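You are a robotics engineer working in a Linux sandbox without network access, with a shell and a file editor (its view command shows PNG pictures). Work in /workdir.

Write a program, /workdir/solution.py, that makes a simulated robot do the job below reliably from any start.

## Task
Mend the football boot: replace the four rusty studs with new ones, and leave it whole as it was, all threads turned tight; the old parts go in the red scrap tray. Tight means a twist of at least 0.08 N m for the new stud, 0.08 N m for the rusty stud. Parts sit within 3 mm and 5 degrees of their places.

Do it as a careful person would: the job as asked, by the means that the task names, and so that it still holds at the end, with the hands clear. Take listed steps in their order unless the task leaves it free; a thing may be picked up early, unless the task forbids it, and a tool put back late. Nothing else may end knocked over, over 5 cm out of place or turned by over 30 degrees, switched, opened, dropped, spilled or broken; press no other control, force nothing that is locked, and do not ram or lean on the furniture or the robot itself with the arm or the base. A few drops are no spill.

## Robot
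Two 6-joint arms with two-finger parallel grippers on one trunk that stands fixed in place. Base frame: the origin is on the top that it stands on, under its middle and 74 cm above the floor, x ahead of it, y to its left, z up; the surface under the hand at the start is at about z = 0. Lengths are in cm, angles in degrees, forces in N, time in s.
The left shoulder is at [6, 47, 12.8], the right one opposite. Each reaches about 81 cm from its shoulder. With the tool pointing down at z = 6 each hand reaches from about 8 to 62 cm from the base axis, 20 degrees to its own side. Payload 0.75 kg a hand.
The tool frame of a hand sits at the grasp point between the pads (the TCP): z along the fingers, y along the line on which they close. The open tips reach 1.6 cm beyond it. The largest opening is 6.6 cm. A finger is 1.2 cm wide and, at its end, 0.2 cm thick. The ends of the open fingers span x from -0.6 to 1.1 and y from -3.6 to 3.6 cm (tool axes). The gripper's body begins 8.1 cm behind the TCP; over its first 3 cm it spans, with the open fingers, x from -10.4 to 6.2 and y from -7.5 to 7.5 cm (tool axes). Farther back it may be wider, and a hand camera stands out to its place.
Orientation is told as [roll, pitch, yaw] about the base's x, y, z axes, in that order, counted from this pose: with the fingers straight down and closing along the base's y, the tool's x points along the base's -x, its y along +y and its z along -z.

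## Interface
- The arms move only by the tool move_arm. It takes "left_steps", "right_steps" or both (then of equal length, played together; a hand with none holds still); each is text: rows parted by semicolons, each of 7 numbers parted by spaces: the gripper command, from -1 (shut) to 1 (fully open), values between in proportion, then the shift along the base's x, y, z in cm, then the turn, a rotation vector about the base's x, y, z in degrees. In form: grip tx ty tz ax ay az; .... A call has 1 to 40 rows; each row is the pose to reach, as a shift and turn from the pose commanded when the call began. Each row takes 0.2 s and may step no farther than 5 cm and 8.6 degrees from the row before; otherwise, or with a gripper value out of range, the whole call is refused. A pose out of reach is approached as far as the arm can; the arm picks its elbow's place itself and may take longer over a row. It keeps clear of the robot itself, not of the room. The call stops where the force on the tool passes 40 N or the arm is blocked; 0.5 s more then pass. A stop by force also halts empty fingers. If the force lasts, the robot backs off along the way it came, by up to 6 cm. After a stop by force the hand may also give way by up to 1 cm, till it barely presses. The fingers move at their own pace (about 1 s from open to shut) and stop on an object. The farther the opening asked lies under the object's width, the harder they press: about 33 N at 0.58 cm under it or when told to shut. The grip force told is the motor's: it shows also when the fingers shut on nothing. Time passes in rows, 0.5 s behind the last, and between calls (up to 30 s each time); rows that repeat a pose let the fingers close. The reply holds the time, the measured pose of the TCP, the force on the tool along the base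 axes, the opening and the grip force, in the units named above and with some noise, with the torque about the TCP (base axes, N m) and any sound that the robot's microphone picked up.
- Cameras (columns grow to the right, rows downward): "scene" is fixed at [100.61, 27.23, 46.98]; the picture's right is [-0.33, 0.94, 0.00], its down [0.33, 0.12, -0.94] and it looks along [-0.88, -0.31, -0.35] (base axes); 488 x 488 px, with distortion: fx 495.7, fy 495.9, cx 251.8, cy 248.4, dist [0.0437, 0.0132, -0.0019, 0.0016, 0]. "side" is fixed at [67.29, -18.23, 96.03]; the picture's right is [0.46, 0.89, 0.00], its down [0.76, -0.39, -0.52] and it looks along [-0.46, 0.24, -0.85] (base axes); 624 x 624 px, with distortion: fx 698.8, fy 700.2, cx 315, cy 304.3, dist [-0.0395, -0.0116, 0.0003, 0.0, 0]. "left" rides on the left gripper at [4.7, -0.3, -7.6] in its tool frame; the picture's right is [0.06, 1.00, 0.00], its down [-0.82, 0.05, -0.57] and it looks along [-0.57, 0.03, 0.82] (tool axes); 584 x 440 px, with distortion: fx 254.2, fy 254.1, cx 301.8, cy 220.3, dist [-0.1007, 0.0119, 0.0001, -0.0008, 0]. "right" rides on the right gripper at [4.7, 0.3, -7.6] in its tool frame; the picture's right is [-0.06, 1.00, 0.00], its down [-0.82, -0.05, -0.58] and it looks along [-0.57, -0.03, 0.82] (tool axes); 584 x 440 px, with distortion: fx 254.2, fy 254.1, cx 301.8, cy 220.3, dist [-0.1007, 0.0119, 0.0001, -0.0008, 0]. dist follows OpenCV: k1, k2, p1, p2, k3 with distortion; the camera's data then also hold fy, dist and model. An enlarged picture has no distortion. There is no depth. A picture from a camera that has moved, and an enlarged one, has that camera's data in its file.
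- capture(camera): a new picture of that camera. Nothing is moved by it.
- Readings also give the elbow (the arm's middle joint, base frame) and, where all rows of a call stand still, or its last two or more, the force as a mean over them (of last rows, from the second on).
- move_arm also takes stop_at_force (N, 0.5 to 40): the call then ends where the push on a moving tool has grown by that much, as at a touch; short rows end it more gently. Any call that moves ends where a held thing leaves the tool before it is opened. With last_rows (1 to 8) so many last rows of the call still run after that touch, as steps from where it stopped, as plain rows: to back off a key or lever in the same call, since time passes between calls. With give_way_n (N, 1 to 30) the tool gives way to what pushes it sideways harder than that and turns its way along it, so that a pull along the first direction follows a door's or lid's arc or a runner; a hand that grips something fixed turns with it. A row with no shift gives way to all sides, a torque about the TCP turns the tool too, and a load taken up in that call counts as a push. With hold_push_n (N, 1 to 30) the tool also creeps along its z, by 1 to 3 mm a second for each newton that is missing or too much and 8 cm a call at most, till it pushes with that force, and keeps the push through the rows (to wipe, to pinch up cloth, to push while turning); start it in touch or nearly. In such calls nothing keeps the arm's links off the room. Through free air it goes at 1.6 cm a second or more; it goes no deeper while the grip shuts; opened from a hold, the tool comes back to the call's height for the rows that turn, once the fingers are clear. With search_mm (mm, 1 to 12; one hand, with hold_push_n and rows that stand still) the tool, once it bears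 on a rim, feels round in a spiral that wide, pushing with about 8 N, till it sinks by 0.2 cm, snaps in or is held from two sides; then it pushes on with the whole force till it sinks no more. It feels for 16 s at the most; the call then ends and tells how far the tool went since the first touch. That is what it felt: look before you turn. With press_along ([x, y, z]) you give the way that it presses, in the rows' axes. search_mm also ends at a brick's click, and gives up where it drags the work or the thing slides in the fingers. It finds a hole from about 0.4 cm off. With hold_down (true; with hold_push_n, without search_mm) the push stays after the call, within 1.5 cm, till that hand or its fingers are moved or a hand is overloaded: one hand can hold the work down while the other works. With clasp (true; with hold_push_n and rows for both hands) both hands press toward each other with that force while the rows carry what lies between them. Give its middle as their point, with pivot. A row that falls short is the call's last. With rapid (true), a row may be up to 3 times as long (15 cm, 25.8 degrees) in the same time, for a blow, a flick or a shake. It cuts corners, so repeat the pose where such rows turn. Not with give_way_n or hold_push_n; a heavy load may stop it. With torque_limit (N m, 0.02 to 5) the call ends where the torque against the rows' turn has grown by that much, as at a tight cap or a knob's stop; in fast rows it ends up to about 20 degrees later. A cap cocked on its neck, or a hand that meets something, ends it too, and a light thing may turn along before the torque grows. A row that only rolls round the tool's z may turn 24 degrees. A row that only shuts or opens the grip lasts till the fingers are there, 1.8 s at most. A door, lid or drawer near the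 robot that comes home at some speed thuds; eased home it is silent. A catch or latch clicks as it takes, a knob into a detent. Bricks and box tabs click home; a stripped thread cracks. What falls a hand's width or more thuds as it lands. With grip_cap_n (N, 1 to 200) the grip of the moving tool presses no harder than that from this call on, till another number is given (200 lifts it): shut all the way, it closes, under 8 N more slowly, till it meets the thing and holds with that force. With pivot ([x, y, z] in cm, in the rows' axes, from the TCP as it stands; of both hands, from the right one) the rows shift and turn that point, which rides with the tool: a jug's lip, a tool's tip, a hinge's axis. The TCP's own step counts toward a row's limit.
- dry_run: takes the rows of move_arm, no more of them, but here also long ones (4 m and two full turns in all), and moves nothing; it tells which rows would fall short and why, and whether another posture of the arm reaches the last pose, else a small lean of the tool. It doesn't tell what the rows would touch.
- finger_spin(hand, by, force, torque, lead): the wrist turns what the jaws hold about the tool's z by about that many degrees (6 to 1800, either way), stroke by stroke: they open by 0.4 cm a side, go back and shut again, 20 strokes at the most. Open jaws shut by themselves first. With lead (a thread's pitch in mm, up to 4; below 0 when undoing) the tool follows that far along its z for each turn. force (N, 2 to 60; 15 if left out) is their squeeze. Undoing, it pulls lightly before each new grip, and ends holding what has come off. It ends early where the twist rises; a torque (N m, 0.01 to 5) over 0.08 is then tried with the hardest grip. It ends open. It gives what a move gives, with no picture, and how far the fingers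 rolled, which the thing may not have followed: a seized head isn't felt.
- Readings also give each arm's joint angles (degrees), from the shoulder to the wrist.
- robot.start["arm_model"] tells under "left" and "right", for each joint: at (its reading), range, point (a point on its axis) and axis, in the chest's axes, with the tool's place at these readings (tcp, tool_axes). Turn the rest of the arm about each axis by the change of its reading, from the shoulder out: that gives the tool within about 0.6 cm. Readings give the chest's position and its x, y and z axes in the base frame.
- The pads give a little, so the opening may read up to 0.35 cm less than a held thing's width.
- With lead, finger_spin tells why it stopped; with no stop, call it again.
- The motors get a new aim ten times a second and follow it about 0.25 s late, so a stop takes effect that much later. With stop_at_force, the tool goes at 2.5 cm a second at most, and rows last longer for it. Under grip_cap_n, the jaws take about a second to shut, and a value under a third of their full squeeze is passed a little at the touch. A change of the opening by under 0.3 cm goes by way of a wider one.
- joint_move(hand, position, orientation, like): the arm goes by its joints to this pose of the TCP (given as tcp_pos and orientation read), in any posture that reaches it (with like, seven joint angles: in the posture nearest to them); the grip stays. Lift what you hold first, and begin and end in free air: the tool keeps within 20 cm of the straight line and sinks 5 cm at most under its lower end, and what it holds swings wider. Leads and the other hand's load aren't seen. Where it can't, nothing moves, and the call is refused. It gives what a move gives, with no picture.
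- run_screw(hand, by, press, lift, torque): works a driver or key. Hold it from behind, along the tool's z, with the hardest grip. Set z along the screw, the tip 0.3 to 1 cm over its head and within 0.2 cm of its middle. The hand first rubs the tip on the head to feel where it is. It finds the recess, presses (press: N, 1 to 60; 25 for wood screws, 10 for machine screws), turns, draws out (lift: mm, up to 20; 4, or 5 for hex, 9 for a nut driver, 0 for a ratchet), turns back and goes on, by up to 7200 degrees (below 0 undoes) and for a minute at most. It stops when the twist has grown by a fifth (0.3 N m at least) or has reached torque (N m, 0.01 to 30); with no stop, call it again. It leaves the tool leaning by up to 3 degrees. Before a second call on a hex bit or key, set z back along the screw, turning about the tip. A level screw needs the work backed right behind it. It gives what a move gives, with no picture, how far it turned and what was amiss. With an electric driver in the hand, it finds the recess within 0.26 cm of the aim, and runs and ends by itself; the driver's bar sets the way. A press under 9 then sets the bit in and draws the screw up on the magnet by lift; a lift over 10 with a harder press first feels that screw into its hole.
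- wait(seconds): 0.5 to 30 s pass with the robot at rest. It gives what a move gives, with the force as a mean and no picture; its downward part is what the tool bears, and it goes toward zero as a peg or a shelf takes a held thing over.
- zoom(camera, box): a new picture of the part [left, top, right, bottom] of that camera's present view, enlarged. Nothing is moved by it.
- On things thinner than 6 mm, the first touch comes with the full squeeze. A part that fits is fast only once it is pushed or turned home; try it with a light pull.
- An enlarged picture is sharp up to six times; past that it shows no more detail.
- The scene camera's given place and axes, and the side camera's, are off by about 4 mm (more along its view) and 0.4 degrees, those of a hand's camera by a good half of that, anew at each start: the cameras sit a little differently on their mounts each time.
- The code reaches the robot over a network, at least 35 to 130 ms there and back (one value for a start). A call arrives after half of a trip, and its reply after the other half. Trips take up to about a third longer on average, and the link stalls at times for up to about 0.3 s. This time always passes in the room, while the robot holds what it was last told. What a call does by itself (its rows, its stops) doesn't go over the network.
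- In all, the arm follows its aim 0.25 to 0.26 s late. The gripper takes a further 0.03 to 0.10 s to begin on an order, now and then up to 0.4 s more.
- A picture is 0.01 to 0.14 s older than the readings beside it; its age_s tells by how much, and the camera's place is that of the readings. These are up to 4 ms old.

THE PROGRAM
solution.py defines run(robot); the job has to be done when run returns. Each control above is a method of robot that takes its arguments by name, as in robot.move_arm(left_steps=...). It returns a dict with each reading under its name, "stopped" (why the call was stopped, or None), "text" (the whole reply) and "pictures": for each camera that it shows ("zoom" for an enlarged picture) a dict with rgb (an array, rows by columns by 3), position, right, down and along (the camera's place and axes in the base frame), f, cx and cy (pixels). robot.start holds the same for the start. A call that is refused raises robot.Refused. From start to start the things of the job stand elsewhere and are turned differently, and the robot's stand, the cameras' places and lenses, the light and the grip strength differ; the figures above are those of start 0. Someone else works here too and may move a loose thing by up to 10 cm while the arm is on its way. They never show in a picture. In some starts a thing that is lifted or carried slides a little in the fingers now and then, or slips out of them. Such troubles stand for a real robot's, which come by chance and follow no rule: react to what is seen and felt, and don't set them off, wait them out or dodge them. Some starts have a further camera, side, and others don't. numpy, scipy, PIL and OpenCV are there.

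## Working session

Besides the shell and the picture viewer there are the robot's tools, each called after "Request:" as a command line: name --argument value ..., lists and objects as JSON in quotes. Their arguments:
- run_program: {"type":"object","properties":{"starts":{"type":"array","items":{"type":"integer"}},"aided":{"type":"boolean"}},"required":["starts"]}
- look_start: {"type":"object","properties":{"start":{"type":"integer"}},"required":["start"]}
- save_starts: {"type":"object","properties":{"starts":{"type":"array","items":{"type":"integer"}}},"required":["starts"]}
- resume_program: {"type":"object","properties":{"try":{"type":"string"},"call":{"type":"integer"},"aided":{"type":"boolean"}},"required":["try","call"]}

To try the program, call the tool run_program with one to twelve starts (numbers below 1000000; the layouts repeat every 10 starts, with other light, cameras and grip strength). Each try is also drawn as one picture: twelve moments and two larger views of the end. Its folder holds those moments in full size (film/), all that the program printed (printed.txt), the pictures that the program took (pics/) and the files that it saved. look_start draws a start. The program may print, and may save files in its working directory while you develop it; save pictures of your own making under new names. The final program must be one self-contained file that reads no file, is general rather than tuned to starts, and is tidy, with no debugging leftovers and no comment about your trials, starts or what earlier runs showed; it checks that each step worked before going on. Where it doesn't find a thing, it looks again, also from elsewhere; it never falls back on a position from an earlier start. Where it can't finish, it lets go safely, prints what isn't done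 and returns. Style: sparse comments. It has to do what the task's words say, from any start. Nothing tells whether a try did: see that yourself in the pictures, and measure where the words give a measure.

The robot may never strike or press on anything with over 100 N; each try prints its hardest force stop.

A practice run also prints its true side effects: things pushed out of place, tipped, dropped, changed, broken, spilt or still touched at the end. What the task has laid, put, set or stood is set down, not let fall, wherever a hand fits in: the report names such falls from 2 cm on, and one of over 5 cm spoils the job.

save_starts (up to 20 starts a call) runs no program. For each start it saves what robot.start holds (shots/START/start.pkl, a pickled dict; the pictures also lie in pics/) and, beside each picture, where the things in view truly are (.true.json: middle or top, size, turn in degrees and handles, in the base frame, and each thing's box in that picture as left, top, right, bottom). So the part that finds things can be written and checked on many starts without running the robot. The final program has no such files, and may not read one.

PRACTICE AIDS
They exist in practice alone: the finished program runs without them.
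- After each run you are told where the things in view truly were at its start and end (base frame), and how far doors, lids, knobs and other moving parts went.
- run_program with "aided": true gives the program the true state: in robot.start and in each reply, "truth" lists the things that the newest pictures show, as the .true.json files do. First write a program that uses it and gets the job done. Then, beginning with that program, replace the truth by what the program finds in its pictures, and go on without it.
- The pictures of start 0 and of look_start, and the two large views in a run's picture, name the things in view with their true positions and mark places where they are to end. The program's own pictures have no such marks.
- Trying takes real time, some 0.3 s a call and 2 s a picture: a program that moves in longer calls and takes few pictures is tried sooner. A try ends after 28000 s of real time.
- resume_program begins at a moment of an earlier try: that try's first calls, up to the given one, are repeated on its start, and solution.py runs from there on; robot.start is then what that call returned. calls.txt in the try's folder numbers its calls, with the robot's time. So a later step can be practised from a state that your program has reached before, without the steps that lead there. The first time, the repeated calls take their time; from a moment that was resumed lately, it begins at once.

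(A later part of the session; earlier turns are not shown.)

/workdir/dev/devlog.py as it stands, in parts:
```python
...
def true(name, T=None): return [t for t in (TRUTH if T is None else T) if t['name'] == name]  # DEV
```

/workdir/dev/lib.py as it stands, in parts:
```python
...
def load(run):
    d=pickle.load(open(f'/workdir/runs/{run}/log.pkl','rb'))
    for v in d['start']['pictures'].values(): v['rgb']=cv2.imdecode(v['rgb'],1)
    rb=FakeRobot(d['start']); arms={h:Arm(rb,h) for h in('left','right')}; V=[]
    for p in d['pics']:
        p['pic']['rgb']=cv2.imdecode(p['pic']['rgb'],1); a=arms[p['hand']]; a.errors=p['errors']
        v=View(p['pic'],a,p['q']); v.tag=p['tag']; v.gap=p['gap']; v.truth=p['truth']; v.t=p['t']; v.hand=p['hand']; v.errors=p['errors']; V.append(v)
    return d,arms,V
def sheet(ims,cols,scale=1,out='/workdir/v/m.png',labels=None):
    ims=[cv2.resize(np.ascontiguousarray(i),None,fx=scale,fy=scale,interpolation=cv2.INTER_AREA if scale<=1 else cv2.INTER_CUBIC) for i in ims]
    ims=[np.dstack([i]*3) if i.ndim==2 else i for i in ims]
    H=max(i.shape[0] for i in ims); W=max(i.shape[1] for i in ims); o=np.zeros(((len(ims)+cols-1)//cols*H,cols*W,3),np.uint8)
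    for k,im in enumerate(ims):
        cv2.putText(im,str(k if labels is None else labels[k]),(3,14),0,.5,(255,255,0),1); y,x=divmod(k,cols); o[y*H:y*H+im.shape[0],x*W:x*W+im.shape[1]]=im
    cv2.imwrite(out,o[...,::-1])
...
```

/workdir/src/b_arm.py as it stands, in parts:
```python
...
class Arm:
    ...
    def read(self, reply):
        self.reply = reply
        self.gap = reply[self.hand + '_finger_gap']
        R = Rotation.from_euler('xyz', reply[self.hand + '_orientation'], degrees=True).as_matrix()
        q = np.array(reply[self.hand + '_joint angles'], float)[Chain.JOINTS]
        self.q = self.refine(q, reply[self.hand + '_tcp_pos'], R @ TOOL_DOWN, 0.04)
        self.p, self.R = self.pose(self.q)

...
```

```bash
cd /workdir; cat dev/devlog.py dev/lib.py dev/x1.py dev/t3.py dev/mont.py
```

```text
import pickle  # DEV
np.set_printoptions(precision=2, suppress=True, linewidth=200)  # DEV
LOG, TRUTH, PICS, TAG = [], [], [], ['']  # DEV
def keep(arm, picture, q): PICS.append(dict(tag=TAG[0], hand=arm.hand, q=q, gap=arm.gap, errors=arm.errors.copy(), t=arm.reply['time_s'], truth=list(TRUTH), pic={**picture, 'rgb': cv2.imencode('.png', picture['rgb'])[1]}))  # DEV
def dump(robot): pickle.dump(dict(log=LOG, pics=PICS, start={**robot.start, 'pictures': {k: {**v, 'rgb': cv2.imencode('.png', v['rgb'])[1]} for k, v in robot.start['pictures'].items()}}), open('log.pkl', 'wb'))  # DEV
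def true(name, T=None): return [t for t in (TRUTH if T is None else T) if t['name'] == name]  # DEV
import glob,sys,os
for f in sorted(glob.glob('/workdir/src/[a-y]_*.py')):
    exec(compile(open(f).read(),f,'exec'))
    if f.endswith('a_geom.py'): exec(open('/workdir/dev/devlog.py').read())
class FakeRobot:
    class Refused(Exception): pass
    def __init__(s,start): s.start=start
def load(run):
    d=pickle.load(open(f'/workdir/runs/{run}/log.pkl','rb'))
    for v in d['start']['pictures'].values(): v['rgb']=cv2.imdecode(v['rgb'],1)
    rb=FakeRobot(d['start']); arms={h:Arm(rb,h) for h in('left','right')}; V=[]
    for p in d['pics']:
        p['pic']['rgb']=cv2.imdecode(p['pic']['rgb'],1); a=arms[p['hand']]; a.errors=p['errors']
        v=View(p['pic'],a,p['q']); v.tag=p['tag']; v.gap=p['gap']; v.truth=p['truth']; v.t=p['t']; v.hand=p['hand']; v.errors=p['errors']; V.append(v)
    return d,arms,V
def sheet(ims,cols,scale=1,out='/workdir/v/m.png',labels=None):
    ims=[cv2.resize(np.ascontiguousarray(i),None,fx=scale,fy=scale,interpolation=cv2.INTER_AREA if scale<=1 else cv2.INTER_CUBIC) for i in ims]
    ims=[np.dstack([i]*3) if i.ndim==2 else i for i in ims]
    H=max(i.shape[0] for i in ims); W=max(i.shape[1] for i in ims); o=np.zeros(((len(ims)+cols-1)//cols*H,cols*W,3),np.uint8)
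    for k,im in enumerate(ims):
        cv2.putText(im,str(k if labels is None else labels[k]),(3,14),0,.5,(255,255,0),1); y,x=divmod(k,cols); o[y*H:y*H+im.shape[0],x*W:x*W+im.shape[1]]=im
    cv2.imwrite(out,o[...,::-1])
def calib(arms,V):
    st=['rusty','new','rusty','rusty','new','rusty']; out={}
    for h in arms:
        ok=[]
        for v in [v for v in V if v.tag=='cal' and v.hand==h]:
            v.place(); g=spot_boot(v,range(-12,13,4))
            if g is not None and fit_view(v,g,st): ok.append(v)
        if ok:
            out[h]=calibrate(arms[h],ok)[0]; w=np.median([v.white for v in ok],0); arms[h].white=w.astype(np.float32)
    for v in V: v.place()
    return out
def show_fit(v,s):
    w,size,sh=appearance(v,s.kind,s.centre,s.axis); e=(v.evidence[...,0]*v.evidence[...,1]*200).astype(np.uint8); im=np.dstack([e]*3)//2+v.rgb//2
    for u,g in zip(v.project(w),sh): cv2.circle(im,tuple(np.int32(u)),1,(255,0,0) if g>.5 else (0,90,255),-1)
    return im


def boot_boxes(c):
    return [box(c,0,5.2,14.4,7,14.2),box(c,0,4.6,11,14,16.3),box(c,0,7,12.5,0,1.1),box(c+np.array([0,8]),0,2.5,2.5,0,8),box((0,0),0,5.5,5.5,0,60)]
def run(robot):
    try: main(robot)
    finally: dump(robot)
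def aim(a,target,dist,heading,pitch,roll):
    R=tool_frame(heading,pitch,roll); return a.solve(target-R[:,2]*dist,R)
def main(robot):
    L,Rt=Arm(robot,'left'),Arm(robot,'right'); T=robot.start['truth']
    c=np.array(true('football boot',T)[0]['centre'][:2]); B=boot_boxes(c)
    bd=true('stud board',T)[0]; B.append(box(bd['centre'],bd['yaw'],8.5,6,0,1.7))
    park=np.array([0,-10,75,0,115,0.]); rng=np.random.default_rng(1)
    Rt.travel(park,B)
    for a in (L,Rt):
        S=np.r_[c+[0,2],14.3]; n=0
        TAG[0]='cal'
        while n<12:
            lean=turn(np.r_[rng.normal(size=2)*22,0]); R=lean@tool_frame(rng.uniform(-180,180))
            q=a.solve(S+np.r_[rng.normal(size=2)*2,0]-R[:,2]*rng.uniform(6,16),R)
            if a.slack(q)<5 or a.clearance(q,B)<3.5: continue
            t=a.reply['time_s']; d=np.abs(q-a.q).max(); a.travel(q,B); print(a.hand,q.round(),'dt %.1f'%(a.reply['time_s']-t),'d %.0f'%d,a.q-q); a.look(); n+=1
            for k in range(2): a.send(a.q+a.sag(a.q)+rng.choice([-1,1],6)*[.8,2.,1.8,1.2,1.2,1.2]*(1 if k else .999)*np.array([1,1,1,1,1,1]))if a.clearance(a.q,B)>5 else None
        s=1 if a is L else -1; TAG[0]='survey'
        for P,h in (((30,20*s,33),-20*s),((34,34*s,28),0),((24,30*s,28),60*s)):
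            q=a.solve(np.array(P,float),tool_frame(h,25)); 
            if a.slack(q)>0: a.travel(q,B); a.look()
        if a is L:
            a.grip(3.4)
            for t in true('new stud',T):
                P=np.array(t['centre'])
                if P[2]>5: continue
                TAG[0]='stud'; h=np.degrees(np.arctan2(*(P-a.chain.shoulder)[1::-1])); got=0
                for dz in (6.5,9,12,16):
                    Q=[a.solve(P+[0,0,dz],tool_frame(h+d)) for d in (-130,-10,110)]
                    Q=[q for q in Q if a.slack(q)>0 and a.clearance(q,B)>1.5]
                    if len(Q)>=2: break
                for q in Q:
                    a.travel(q,B); a.look(P,2.6)
                    for k in range(2): a.send(a.q+a.sag(a.q)+rng.choice([-1,1],6)*[.8,2.,1.8,1.2,1.2,1.2])if a.clearance(a.q,B)>3 else None
        a.travel(park,B)
exec(open('dev/lib.py').read())
import time; ims=[]
for run in sys.argv[1:]:
    d,arms,V=load(run); print(calib(arms,V),[a.errors for a in arms.values()]); T=[t for t in true('new stud',d['start']['truth']) if t['centre'][2]<5]
    W=[v for v in V if v.tag=='stud']
    for t in T:
        P=np.array(t['centre']); U=[v for v in W if np.hypot(*(arms['left'].pose(v.q)[0]-P)[:2])<1.8]
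        if not U: continue
        t0=time.time(); s=fit_stud(U,'new',np.r_[P[:2]+[.4,-.3],1]); print(len(U),P,t['tilt'],t['yaw'],'->',s.centre+.2*s.axis-P,'%.0f %.0f'%(s.tilt,np.degrees(np.arctan2(*s.axis[1::-1]))),'%.2f'%s.match,LOG[-1],'%.1fs'%(time.time()-t0))
        ims+=[show_fit(v,s) for v in U[:2]]
sheet(ims,4,.7)
import sys, cv2, numpy as np, os
# usage: mont.py out cols scale files...
out=sys.argv[1]; cols=int(sys.argv[2]); sc=float(sys.argv[3]); fs=sys.argv[4:]
ims=[]
for f in fs:
    im=cv2.imread(f); im=cv2.resize(im,None,fx=sc,fy=sc,interpolation=cv2.INTER_AREA if sc<1 else cv2.INTER_CUBIC)
    cv2.putText(im,os.path.basename(f)[:-4],(3,14),0,0.5,(0,255,255),1); ims.append(im)
H=max(i.shape[0] for i in ims); W=max(i.shape[1] for i in ims)
rows=(len(ims)+cols-1)//cols
o=np.zeros((rows*H,cols*W,3),np.uint8)
for k,im in enumerate(ims):
    y,x=divmod(k,cols); o[y*H:y*H+im.shape[0],x*W:x*W+im.shape[1]]=im
cv2.imwrite(out,o)
```

View /workdir/start0/pics/000_scene.png

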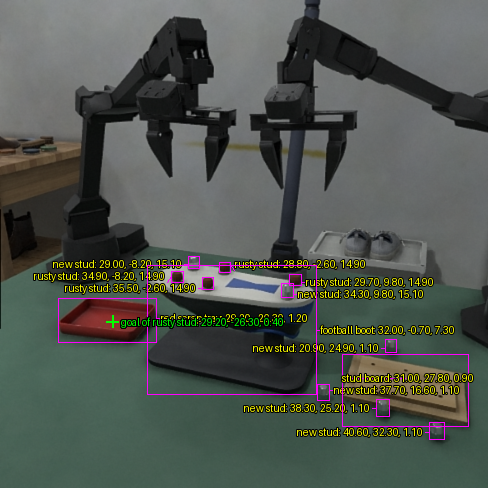

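```bash
cd /workdir; ls shots/0 shots/0/pics; python3 - <<'E'
import json,glob
for s in range(10):
    T={}
    for f in glob.glob(f'shots/{s}/pics/*.true.json'):
        d=json.load(open(f))
        d=d if isinstance(d,list) else d.get('things',d)
        for t in d: T[(t['name'],tuple(t['centre']))]=t
    print('---',s)
    for k,t in sorted(T.items()):
        if t['centre'][2]>12 and 'stud' in t['name']: continue
        print({a:b for a,b in t.items() if a not in('box',)})
E
cat dev/e12.py | head -80; tail -30 runs/015_start0/printed.txt
```

```text
shots/0:
pics
start.pkl

shots/0/pics:
000_left.json
000_left.png
000_left.true.json
000_right.json
000_right.png
000_right.true.json
000_scene.json
000_scene.png
000_scene.true.json
000_side.json
000_side.png
000_side.true.json
def run(robot):
    robot.move_arm(right_steps=rows(1,[0,-25,0],[0,0,0],step=4))
    a=Arm(robot,'left')
    def jm(p,o): return a.read(robot.joint_move(hand='left',position=list(p),orientation=list(o)))
    def series(tag,f,n=12):
        Q=[];F=[];t=a.r['time_s']
        for i in range(n):
            a.read(f(i)); Q.append(a.q-q0); F.append(a.r['left_contact_force'][1])
        Q=np.array(Q); print(tag,'dt %.2f'%((a.r['time_s']-t)/n))
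        for j in (1,2,4): print('   q%d'%j,Q[:,j])
        print('   F ',np.array(F).round(0))
    mv=lambda dp=(0,0,0),dr=(0,0,0),hold=0,**kw: robot.move_arm(left_steps=rows(1,dp,dr,hold=hold),**kw)
    for P,o in(([32,4,22],[0,0,-30]),([30,25,8],[0,0,0])):
        jm(P,o); q0=a.K.ik(np.array(P,float),ori(*o),a.q)[0]; print(P,q0)
        series('jm same',lambda i:jm(P,o),8)
        series('zero',lambda i:mv(),5)
        series('x',lambda i:mv([.02*(-1)**i,0,0]))
        series('x hold',lambda i:mv([.02*(-1)**i,0,0],hold=3))
        series('roll',lambda i:mv(dr=[0,0,.05*(-1)**i]))
        series('roll hold',lambda i:mv(dr=[0,0,.05*(-1)**i],hold=3))
        series('jm small',lambda i:jm(np.array(P)+[.02*(-1)**i,0,0],o))
        series('jm down',lambda i:jm(np.array(P)+[0,0,-.1*i],o),16)
x dt 0.78
   q1 [-4.91 -4.91 -4.9  -4.86 -4.86 -4.85 -4.84 -4.84 -4.83 -4.84 -4.82 -4.83]
   q2 [-7.97 -7.98 -7.98 -7.99 -8.   -8.05 -8.06 -8.06 -8.1  -8.11 -8.15 -8.1 ]
   q4 [-3.54 -3.55 -3.55 -3.55 -3.55 -3.52 -3.52 -3.52 -3.47 -3.46 -3.44 -3.47]
   F  [ 2.  2.  0.  0.  3.  3.  2.  2.  2.  2.  0. -1.]
x hold dt 1.39
   q1 [-4.84 -4.83 -4.83 -4.83 -4.83 -4.83 -4.82 -4.81 -4.8  -4.8  -4.8  -4.79]
   q2 [-8.07 -8.06 -8.05 -8.04 -8.06 -8.07 -8.07 -8.12 -8.12 -8.12 -8.13 -8.12]
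   q4 [-3.47 -3.48 -3.48 -3.47 -3.47 -3.47 -3.48 -3.45 -3.45 -3.45 -3.45 -3.43]
   F  [-1. -1. -2.  0.  2.  3.  2.  2.  0.  1. -1.  1.]
roll dt 0.78
   q1 [-4.79 -4.79 -4.75 -4.75 -4.75 -4.75 -4.75 -4.73 -4.75 -4.75 -4.75 -4.73]
   q2 [-8.12 -8.12 -8.14 -8.16 -8.16 -8.17 -8.16 -8.16 -8.09 -8.09 -8.09 -8.14]
   q4 [-3.43 -3.43 -3.43 -3.37 -3.37 -3.37 -3.37 -3.35 -3.44 -3.44 -3.44 -3.41]
   F  [ 1.  0. -1.  2.  2.  1.  0. -1. -1.  3.  2.  1.]
roll hold dt 1.39
   q1 [-4.74 -4.73 -4.72 -4.72 -4.71 -4.72 -4.72 -4.71 -4.71 -4.72 -4.72 -4.72]
   q2 [-8.14 -8.13 -8.14 -8.14 -8.14 -8.13 -8.13 -8.13 -8.14 -8.14 -8.18 -8.17]
   q4 [-3.44 -3.44 -3.45 -3.45 -3.42 -3.42 -3.42 -3.42 -3.42 -3.45 -3.39 -3.39]
   F  [ 1.  0.  1.  0.  0. -0. -0.  3.  3.  1.  1. -0.]
jm small dt 1.07
   q1 [-5.02 -5.19 -5.26 -5.43 -5.51 -5.56 -5.64 -5.67 -5.71 -5.75 -5.78 -5.83]
   q2 [-7.54 -7.29 -7.19 -7.   -6.83 -6.77 -6.62 -6.56 -6.53 -6.52 -6.49 -6.45]
   q4 [-3.84 -4.06 -4.15 -4.29 -4.46 -4.46 -4.62 -4.65 -4.65 -4.62 -4.58 -4.54]
   F  [  3.   3.   2.   2. -12.   2.   2.   3. -12.   2. -12.   3.]
jm down dt 1.05
   q1 [-5.82 -5.91 -5.92 -5.95 -5.98 -6.03 -6.06 -6.12 -6.14 -6.21 -6.22 -6.31 -6.4  -6.44 -6.5  -6.54]
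   q2 [-6.44 -6.35 -6.34 -6.27 -6.23 -6.15 -6.09 -6.04 -5.97 -5.87 -5.84 -5.68 -5.56 -5.47 -5.38 -5.34]
   q4 [-4.55 -4.58 -4.58 -4.66 -4.66 -4.78 -4.86 -4.96 -5.04 -5.18 -5.26 -5.48 -5.66 -5.85 -5.96 -6.05]
   F  [-12.   2.   2.   0.   2.   2.   1.   2.   1.   2.   1.   0.   2.   2.   1.   2.]Traceback (most recent call last):
  File "<stdin>", line 7, in <module>
KeyError: 'centre'
```

```bash
cd /workdir; head -c 1500 shots/0/pics/000_scene.true.json; python3 - <<'E'
import json,glob,pickle
for s in range(10):
    T={}
    for f in glob.glob(f'shots/{s}/pics/*.true.json'):
        d=json.load(open(f))
        d=d if isinstance(d,list) else d.get('things',d)
        for t in d:
            if 'centre' in t: T[(t['name'],tuple(t['centre']))]=t
    print('---',s)
    for k,t in sorted(T.items()):
        if t['centre'][2]>12 and 'stud' in t['name']: continue
        print('  ',t['name'],t['centre'],t.get('tilt'),t.get('yaw'))
E
```

```text
{"time_s": 0.0, "things": [{"name": "new stud", "centre": [20.9, 24.9, 1.1], "size": [1.8, 1.8, 2.2], "yaw": 39.0, "tilt": 0, "foot_top_z": [0.0, 2.2], "box": [385, 339, 396, 352]}, {"name": "new stud", "centre": [34.3, 9.8, 15.1], "size": [1.8, 1.8, 2.2], "yaw": -90.0, "tilt": 0, "foot_top_z": [14.0, 16.2], "box": [281, 283, 293, 297]}, {"name": "new stud", "centre": [38.3, 25.2, 1.1], "size": [1.8, 1.8, 2.2], "yaw": -61.0, "tilt": 0, "foot_top_z": [0.0, 2.2], "box": [376, 399, 389, 416]}, {"name": "new stud", "centre": [37.7, 16.6, 1.1], "size": [1.8, 1.8, 2.2], "yaw": -144.0, "tilt": 0, "foot_top_z": [0.0, 2.2], "box": [317, 384, 329, 400]}, {"name": "new stud", "centre": [29.0, -8.2, 15.1], "size": [1.8, 1.8, 2.2], "yaw": -90.0, "tilt": 0, "foot_top_z": [14.0, 16.2], "box": [188, 256, 199, 268]}, {"name": "new stud", "centre": [40.6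, 32.3, 1.1], "size": [1.8, 1.8, 2.2], "yaw": 68.0, "tilt": 0, "foot_top_z": [0.0, 2.2], "box": [429, 422, 444, 439]}, {"name": "rusty stud", "centre": [29.7, 9.8, 14.9], "size": [1.8, 1.8, 1.7], "yaw": -90.0, "tilt": 0, "foot_top_z": [14.0, 15.8], "box": [289, 274, 301, 285]}, {"name": "rusty stud", "centre": [28.8, -2.6, 14.9], "size": [1.8, 1.8, 1.7], "yaw": -90.0, "tilt": 0, "foot_top_z": [14.0, 15.8], "box": [219, 262, 230, 272]}, {"name": "rusty stud", "centre": [35.5, -2.6, 14.9], "size": [1.8, 1.8, 1.7], "yaw": -90.0, "tilt": 0, "foot_top_z": [14.0, 15.8], "box": [202, 277, 213, 289]}, {"name": "rusty stud", "centre": [34.9, -8.2, 14.9]--- 0
   football boot [32.0, -0.7, 7.3] 0 -90.0
   new stud [20.9, 24.9, 1.1] 0 39.0
   new stud [37.7, 16.6, 1.1] 0 -144.0
   new stud [38.3, 25.2, 1.1] 0 -61.0
   new stud [40.6, 32.3, 1.1] 0 68.0
   red scrap tray [29.2, -26.3, 1.2] 0 -83.0
   stud board [31.0, 27.8, 0.9] 0 -90.0
--- 1
   football boot [37.0, 4.3, 7.3] 0 -90.0
   new stud [41.9, 32.5, 2.0] 0 -160.0
   new stud [46.8, 36.3, 1.1] 0 -33.0
   new stud [49.1, 12.7, 1.1] 0 155.0
   new stud [49.7, 19.1, 1.1] 0 111.0
   red scrap tray [40.2, -26.4, 1.2] 0 -78.0
   stud board [36.0, 32.8, 0.9] 0 -90.0
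--- 2
   football boot [32.0, -0.7, 7.3] 0 -90.0
   new stud [35.2, 39.8, 1.1] 0 -97.0
   new stud [39.2, 30.2, 1.1] 0 -97.0
   new stud [43.1, 24.1, 1.1] 0 146.0
   new stud [44.8, 3.6, 1.1] 0 134.0
   red scrap tray [28.7, -24.5, 1.2] 0 -89.0
   stud board [31.0, 27.8, 0.9] 0 -90.0
--- 3
   football boot [32.0, -0.7, 7.3] 0 -90.0
   new stud [35.5, 17.2, 1.1] 0 30.0
   new stud [39.0, 18.4, 1.1] 0 -176.0
   new stud [39.2, 40.7, 1.1] 0 -119.0
   new stud [44.3, -6.2, 1.1] 0 -15.0
   red scrap tray [28.4, -26.9, 1.2] 0 -79.0
   stud board [31.0, 27.8, 0.9] 0 -90.0
--- 4
   football boot [37.0, 4.3, 7.3] 0 -90.0
   new stud [26.4, 28.6, 0.9] 90 91.0
   new stud [42.7, 19.5, 0.9] 90 -151.0
   new stud [43.9, 28.6, 1.1] 180 97.0
   new stud [48.5, 24.6, 1.1] 0 -2.0
   red scrap tray [39.9, -25.2, 1.2] 0 -87.0
   stud board [36.0, 32.8, 0.9] 0 -90.0
--- 5
   football boot [32.0, -0.7, 7.3] 0 -90.0
   new stud [18.7, 33.1, 1.1] 0 178.0
   new stud [37.0, 41.4, 1.1] 0 -39.0
   new stud [43.5, 5.3, 1.1] 0 -18.0
   new stud [50.0, 26.2, 0.9] 111 169.0
   red scrap tray [35.5, -29.8, 1.2] 0 -97.0
   stud board [41.0, 29.2, 0.9] 0 -95.0
--- 6
   football boot [32.0, -0.7, 7.3] 0 -90.0
   new stud [36.9, 33.8, 2.0] 0 151.0
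   new stud [41.5, 22.9, 1.1] 0 146.0
   new stud [41.9, 4.8, 1.1] 0 -105.0
   new stud [43.1, 12.8, 1.1] 0 65.0
   red scrap tray [29.8, -32.1, 1.2] 0 -85.0
   stud board [31.0, 27.8, 0.9] 0 -90.0
--- 7
   football boot [32.0, -0.7, 7.3] 0 -90.0
   new stud [35.2, 41.8, 1.1] 0 -53.0
   new stud [40.5, 16.9, 1.1] 0 142.0
   new stud [42.9, 35.4, 1.1] 0 155.0
   new stud [45.4, 8.7, 1.1] 0 70.0
   red scrap tray [32.0, -33.3, 1.2] 0 -112.0
   stud board [31.0, 27.8, 0.9] 0 -90.0
--- 8
   football boot [32.0, -0.7, 7.3] 0 -90.0
   new stud [39.1, 23.1, 0.9] 111 -85.0
   new stud [39.7, 34.8, 1.1] 0 142.0
   new stud [40.6, 28.6, 0.9] 90 97.0
   new stud [44.5, 25.3, 1.1] 0 13.0
   red scrap tray [35.0, -28.3, 1.2] 0 -70.0
   stud board [31.0, 27.8, 0.9] 0 -90.0
--- 9
   football boot [32.0, -0.7, 7.3] 0 -90.0
   new stud [20.2, 24.5, 1.1] 0 -167.0
   new stud [40.2, 36.8, 1.1] 0 -66.0
   new stud [41.8, 13.3, 1.1] 0 -18.0
   new stud [42.7, 24.6, 1.1] 0 176.0
   red scrap tray [36.2, -24.4, 1.2] 0 -89.0
   stud board [31.0, 27.8, 0.9] 0 -90.0
```

```bash
cd /workdir; cat dev/e10.py dev/e11.py | cut -c1-220 | head -120; ls runs/014_start0 runs/013_start0
```

```text
def run(robot):
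    robot.move_arm(right_steps=rows(1,[0,-25,0],[0,0,0],step=4))
    a=Arm(robot,'left',[0.81,0.89,0.07,-1.79,0.32,-0.26],[0.42,0,0.57])
    P=np.array([30,20,22.]); az=np.degrees(np.arctan2(27.23-20,100.61-30))
    a.go(P,ori(0,0,az)); a.grip(3.2); a.settle(P,ori(0,0,az),n=4); a.show(); a.ext(P+[0,0,11],half=100)
    a.go(P,ori(0,0,az-90)); a.settle(P,ori(0,0,az-90),n=4); a.show(); a.ext(P+[0,0,11],half=100); a.ext(P+[0,0,3],half=40)
    a.go(P,ori(0,0,az+90)); a.settle(P,ori(0,0,az+90),n=4); a.show(); a.ext(P+[0,0,11],half=100)
    a.grip(6.6)
    S=np.array([34.35,9.8,15.3])
    for lean in (0,30,55):
        R=ori(0,0,-90)@rotv([0,-lean,0]); 
        if R[2,0]>0: R=ori(0,0,-90)@rotv([0,lean,0])
        p=S-R[:,2]*4.5
        a.go(p+[0,0,4],R); a.settle(p,R,n=4); a.show(); a.look('stud',S,36)
    a.go(a.p+[0,0,8],a.R)
    a.go([40,25,20],ori(0,0,0))
    S=np.array([40.6,32.3,1.1])
    for lean in (0,40):
        R=ori(0,0,20)@rotv([0,-lean,0]); 
        if R[2,0]>0: R=ori(0,0,20)@rotv([0,lean,0])
        p=S-R[:,2]*4.5
        a.go(p+[0,0,4],R); a.settle(p+[0,0,.5],R,n=4); a.show(); a.look('stud',S,36)
    a.ext(S,half=22)
    pickle.dump(a.log,open('log.pkl','wb'))
def play(a,Q,**kw):
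    p0,Ra=a.K.fk(a.qc); out=[]
    for q in Q:
        p,R=a.K.fk(q); out.append(np.r_[a.g,p-p0,logr(R@Ra.T)])
    a.read(a.robot.move_arm(**{a.h+'_steps':'; '.join(' '.join('%.4f'%v for v in r) for r in out)},**kw)); a.qc=np.array(Q[-1])
    return a.q.copy()
def run(robot):
    robot.move_arm(right_steps=rows(1,[0,-25,0],[0,0,0],step=4))
    a=Arm(robot,'left'); D=[]
    a.go([32,4,22],ori(0,0,-30)); a.settle([32,4,22],ori(0,0,-30),n=3)
    q0=a.q.copy(); mid=q0+BAND_MID; E=np.eye(6)
    def rec(tag,Q):
        b=a.q.copy(); q=play(a,Q); D.append((tag,np.array(Q),b,q,a.r)); print(tag,'lag',a.qc-q,'dq',q-b,'F',a.r['left_contact_force'])
    for j,st,n in((1,.2,16),(2,.15,14)):
        for sg in(1,-1):
            for i in range(n if sg>0 else int(n*1.6)): rec('stair%d'%j,[a.qc+sg*st*E[j]])
        rec('mid',[a.q+BAND_MID])
    for j,b in((1,1.3),(2,.9)):
        for A in(1,1.3,1.6,2,2.5):
            for sg in(1,1,-1,-1):
                m=a.q+BAND_MID; rec('pulse%d %.1f'%(j,A*sg),[m+sg*A*b*E[j],m])
    for k in range(10):
        m=mid+(np.random.default_rng(k).normal(size=6)*[.3,.5,.5,.5,.5,.5] if k>3 else 0)
        B=np.array([.25,1.3,.9,.35,.5,.4])
        rec('dither',[m+B*A*s for A,s in zip([1.7,1.6,1.5,1.4,1.3,1.2,1.1,1.,.8,0],[1,-1]*5)])
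    pickle.dump(D,open('log.pkl','wb'))
runs/013_start0:
calls.txt
film
film.png
pics
printed.txt
solution.py

runs/014_start0:
calls.txt
film
film.png
pics
printed.txt
solution.py
```

```bash
cd /workdir; cat > dev/t4.py <<'E'
exec(open('dev/lib.py').read())
ims=[]
for run in ('016_start4','016_start18'):
    d,arms,V=load(run); ims+=[v.rgb for v in V if v.tag=='survey']
sheet(ims,3,.9)
E
python3 dev/t4.py
```

```text
(no output)
```

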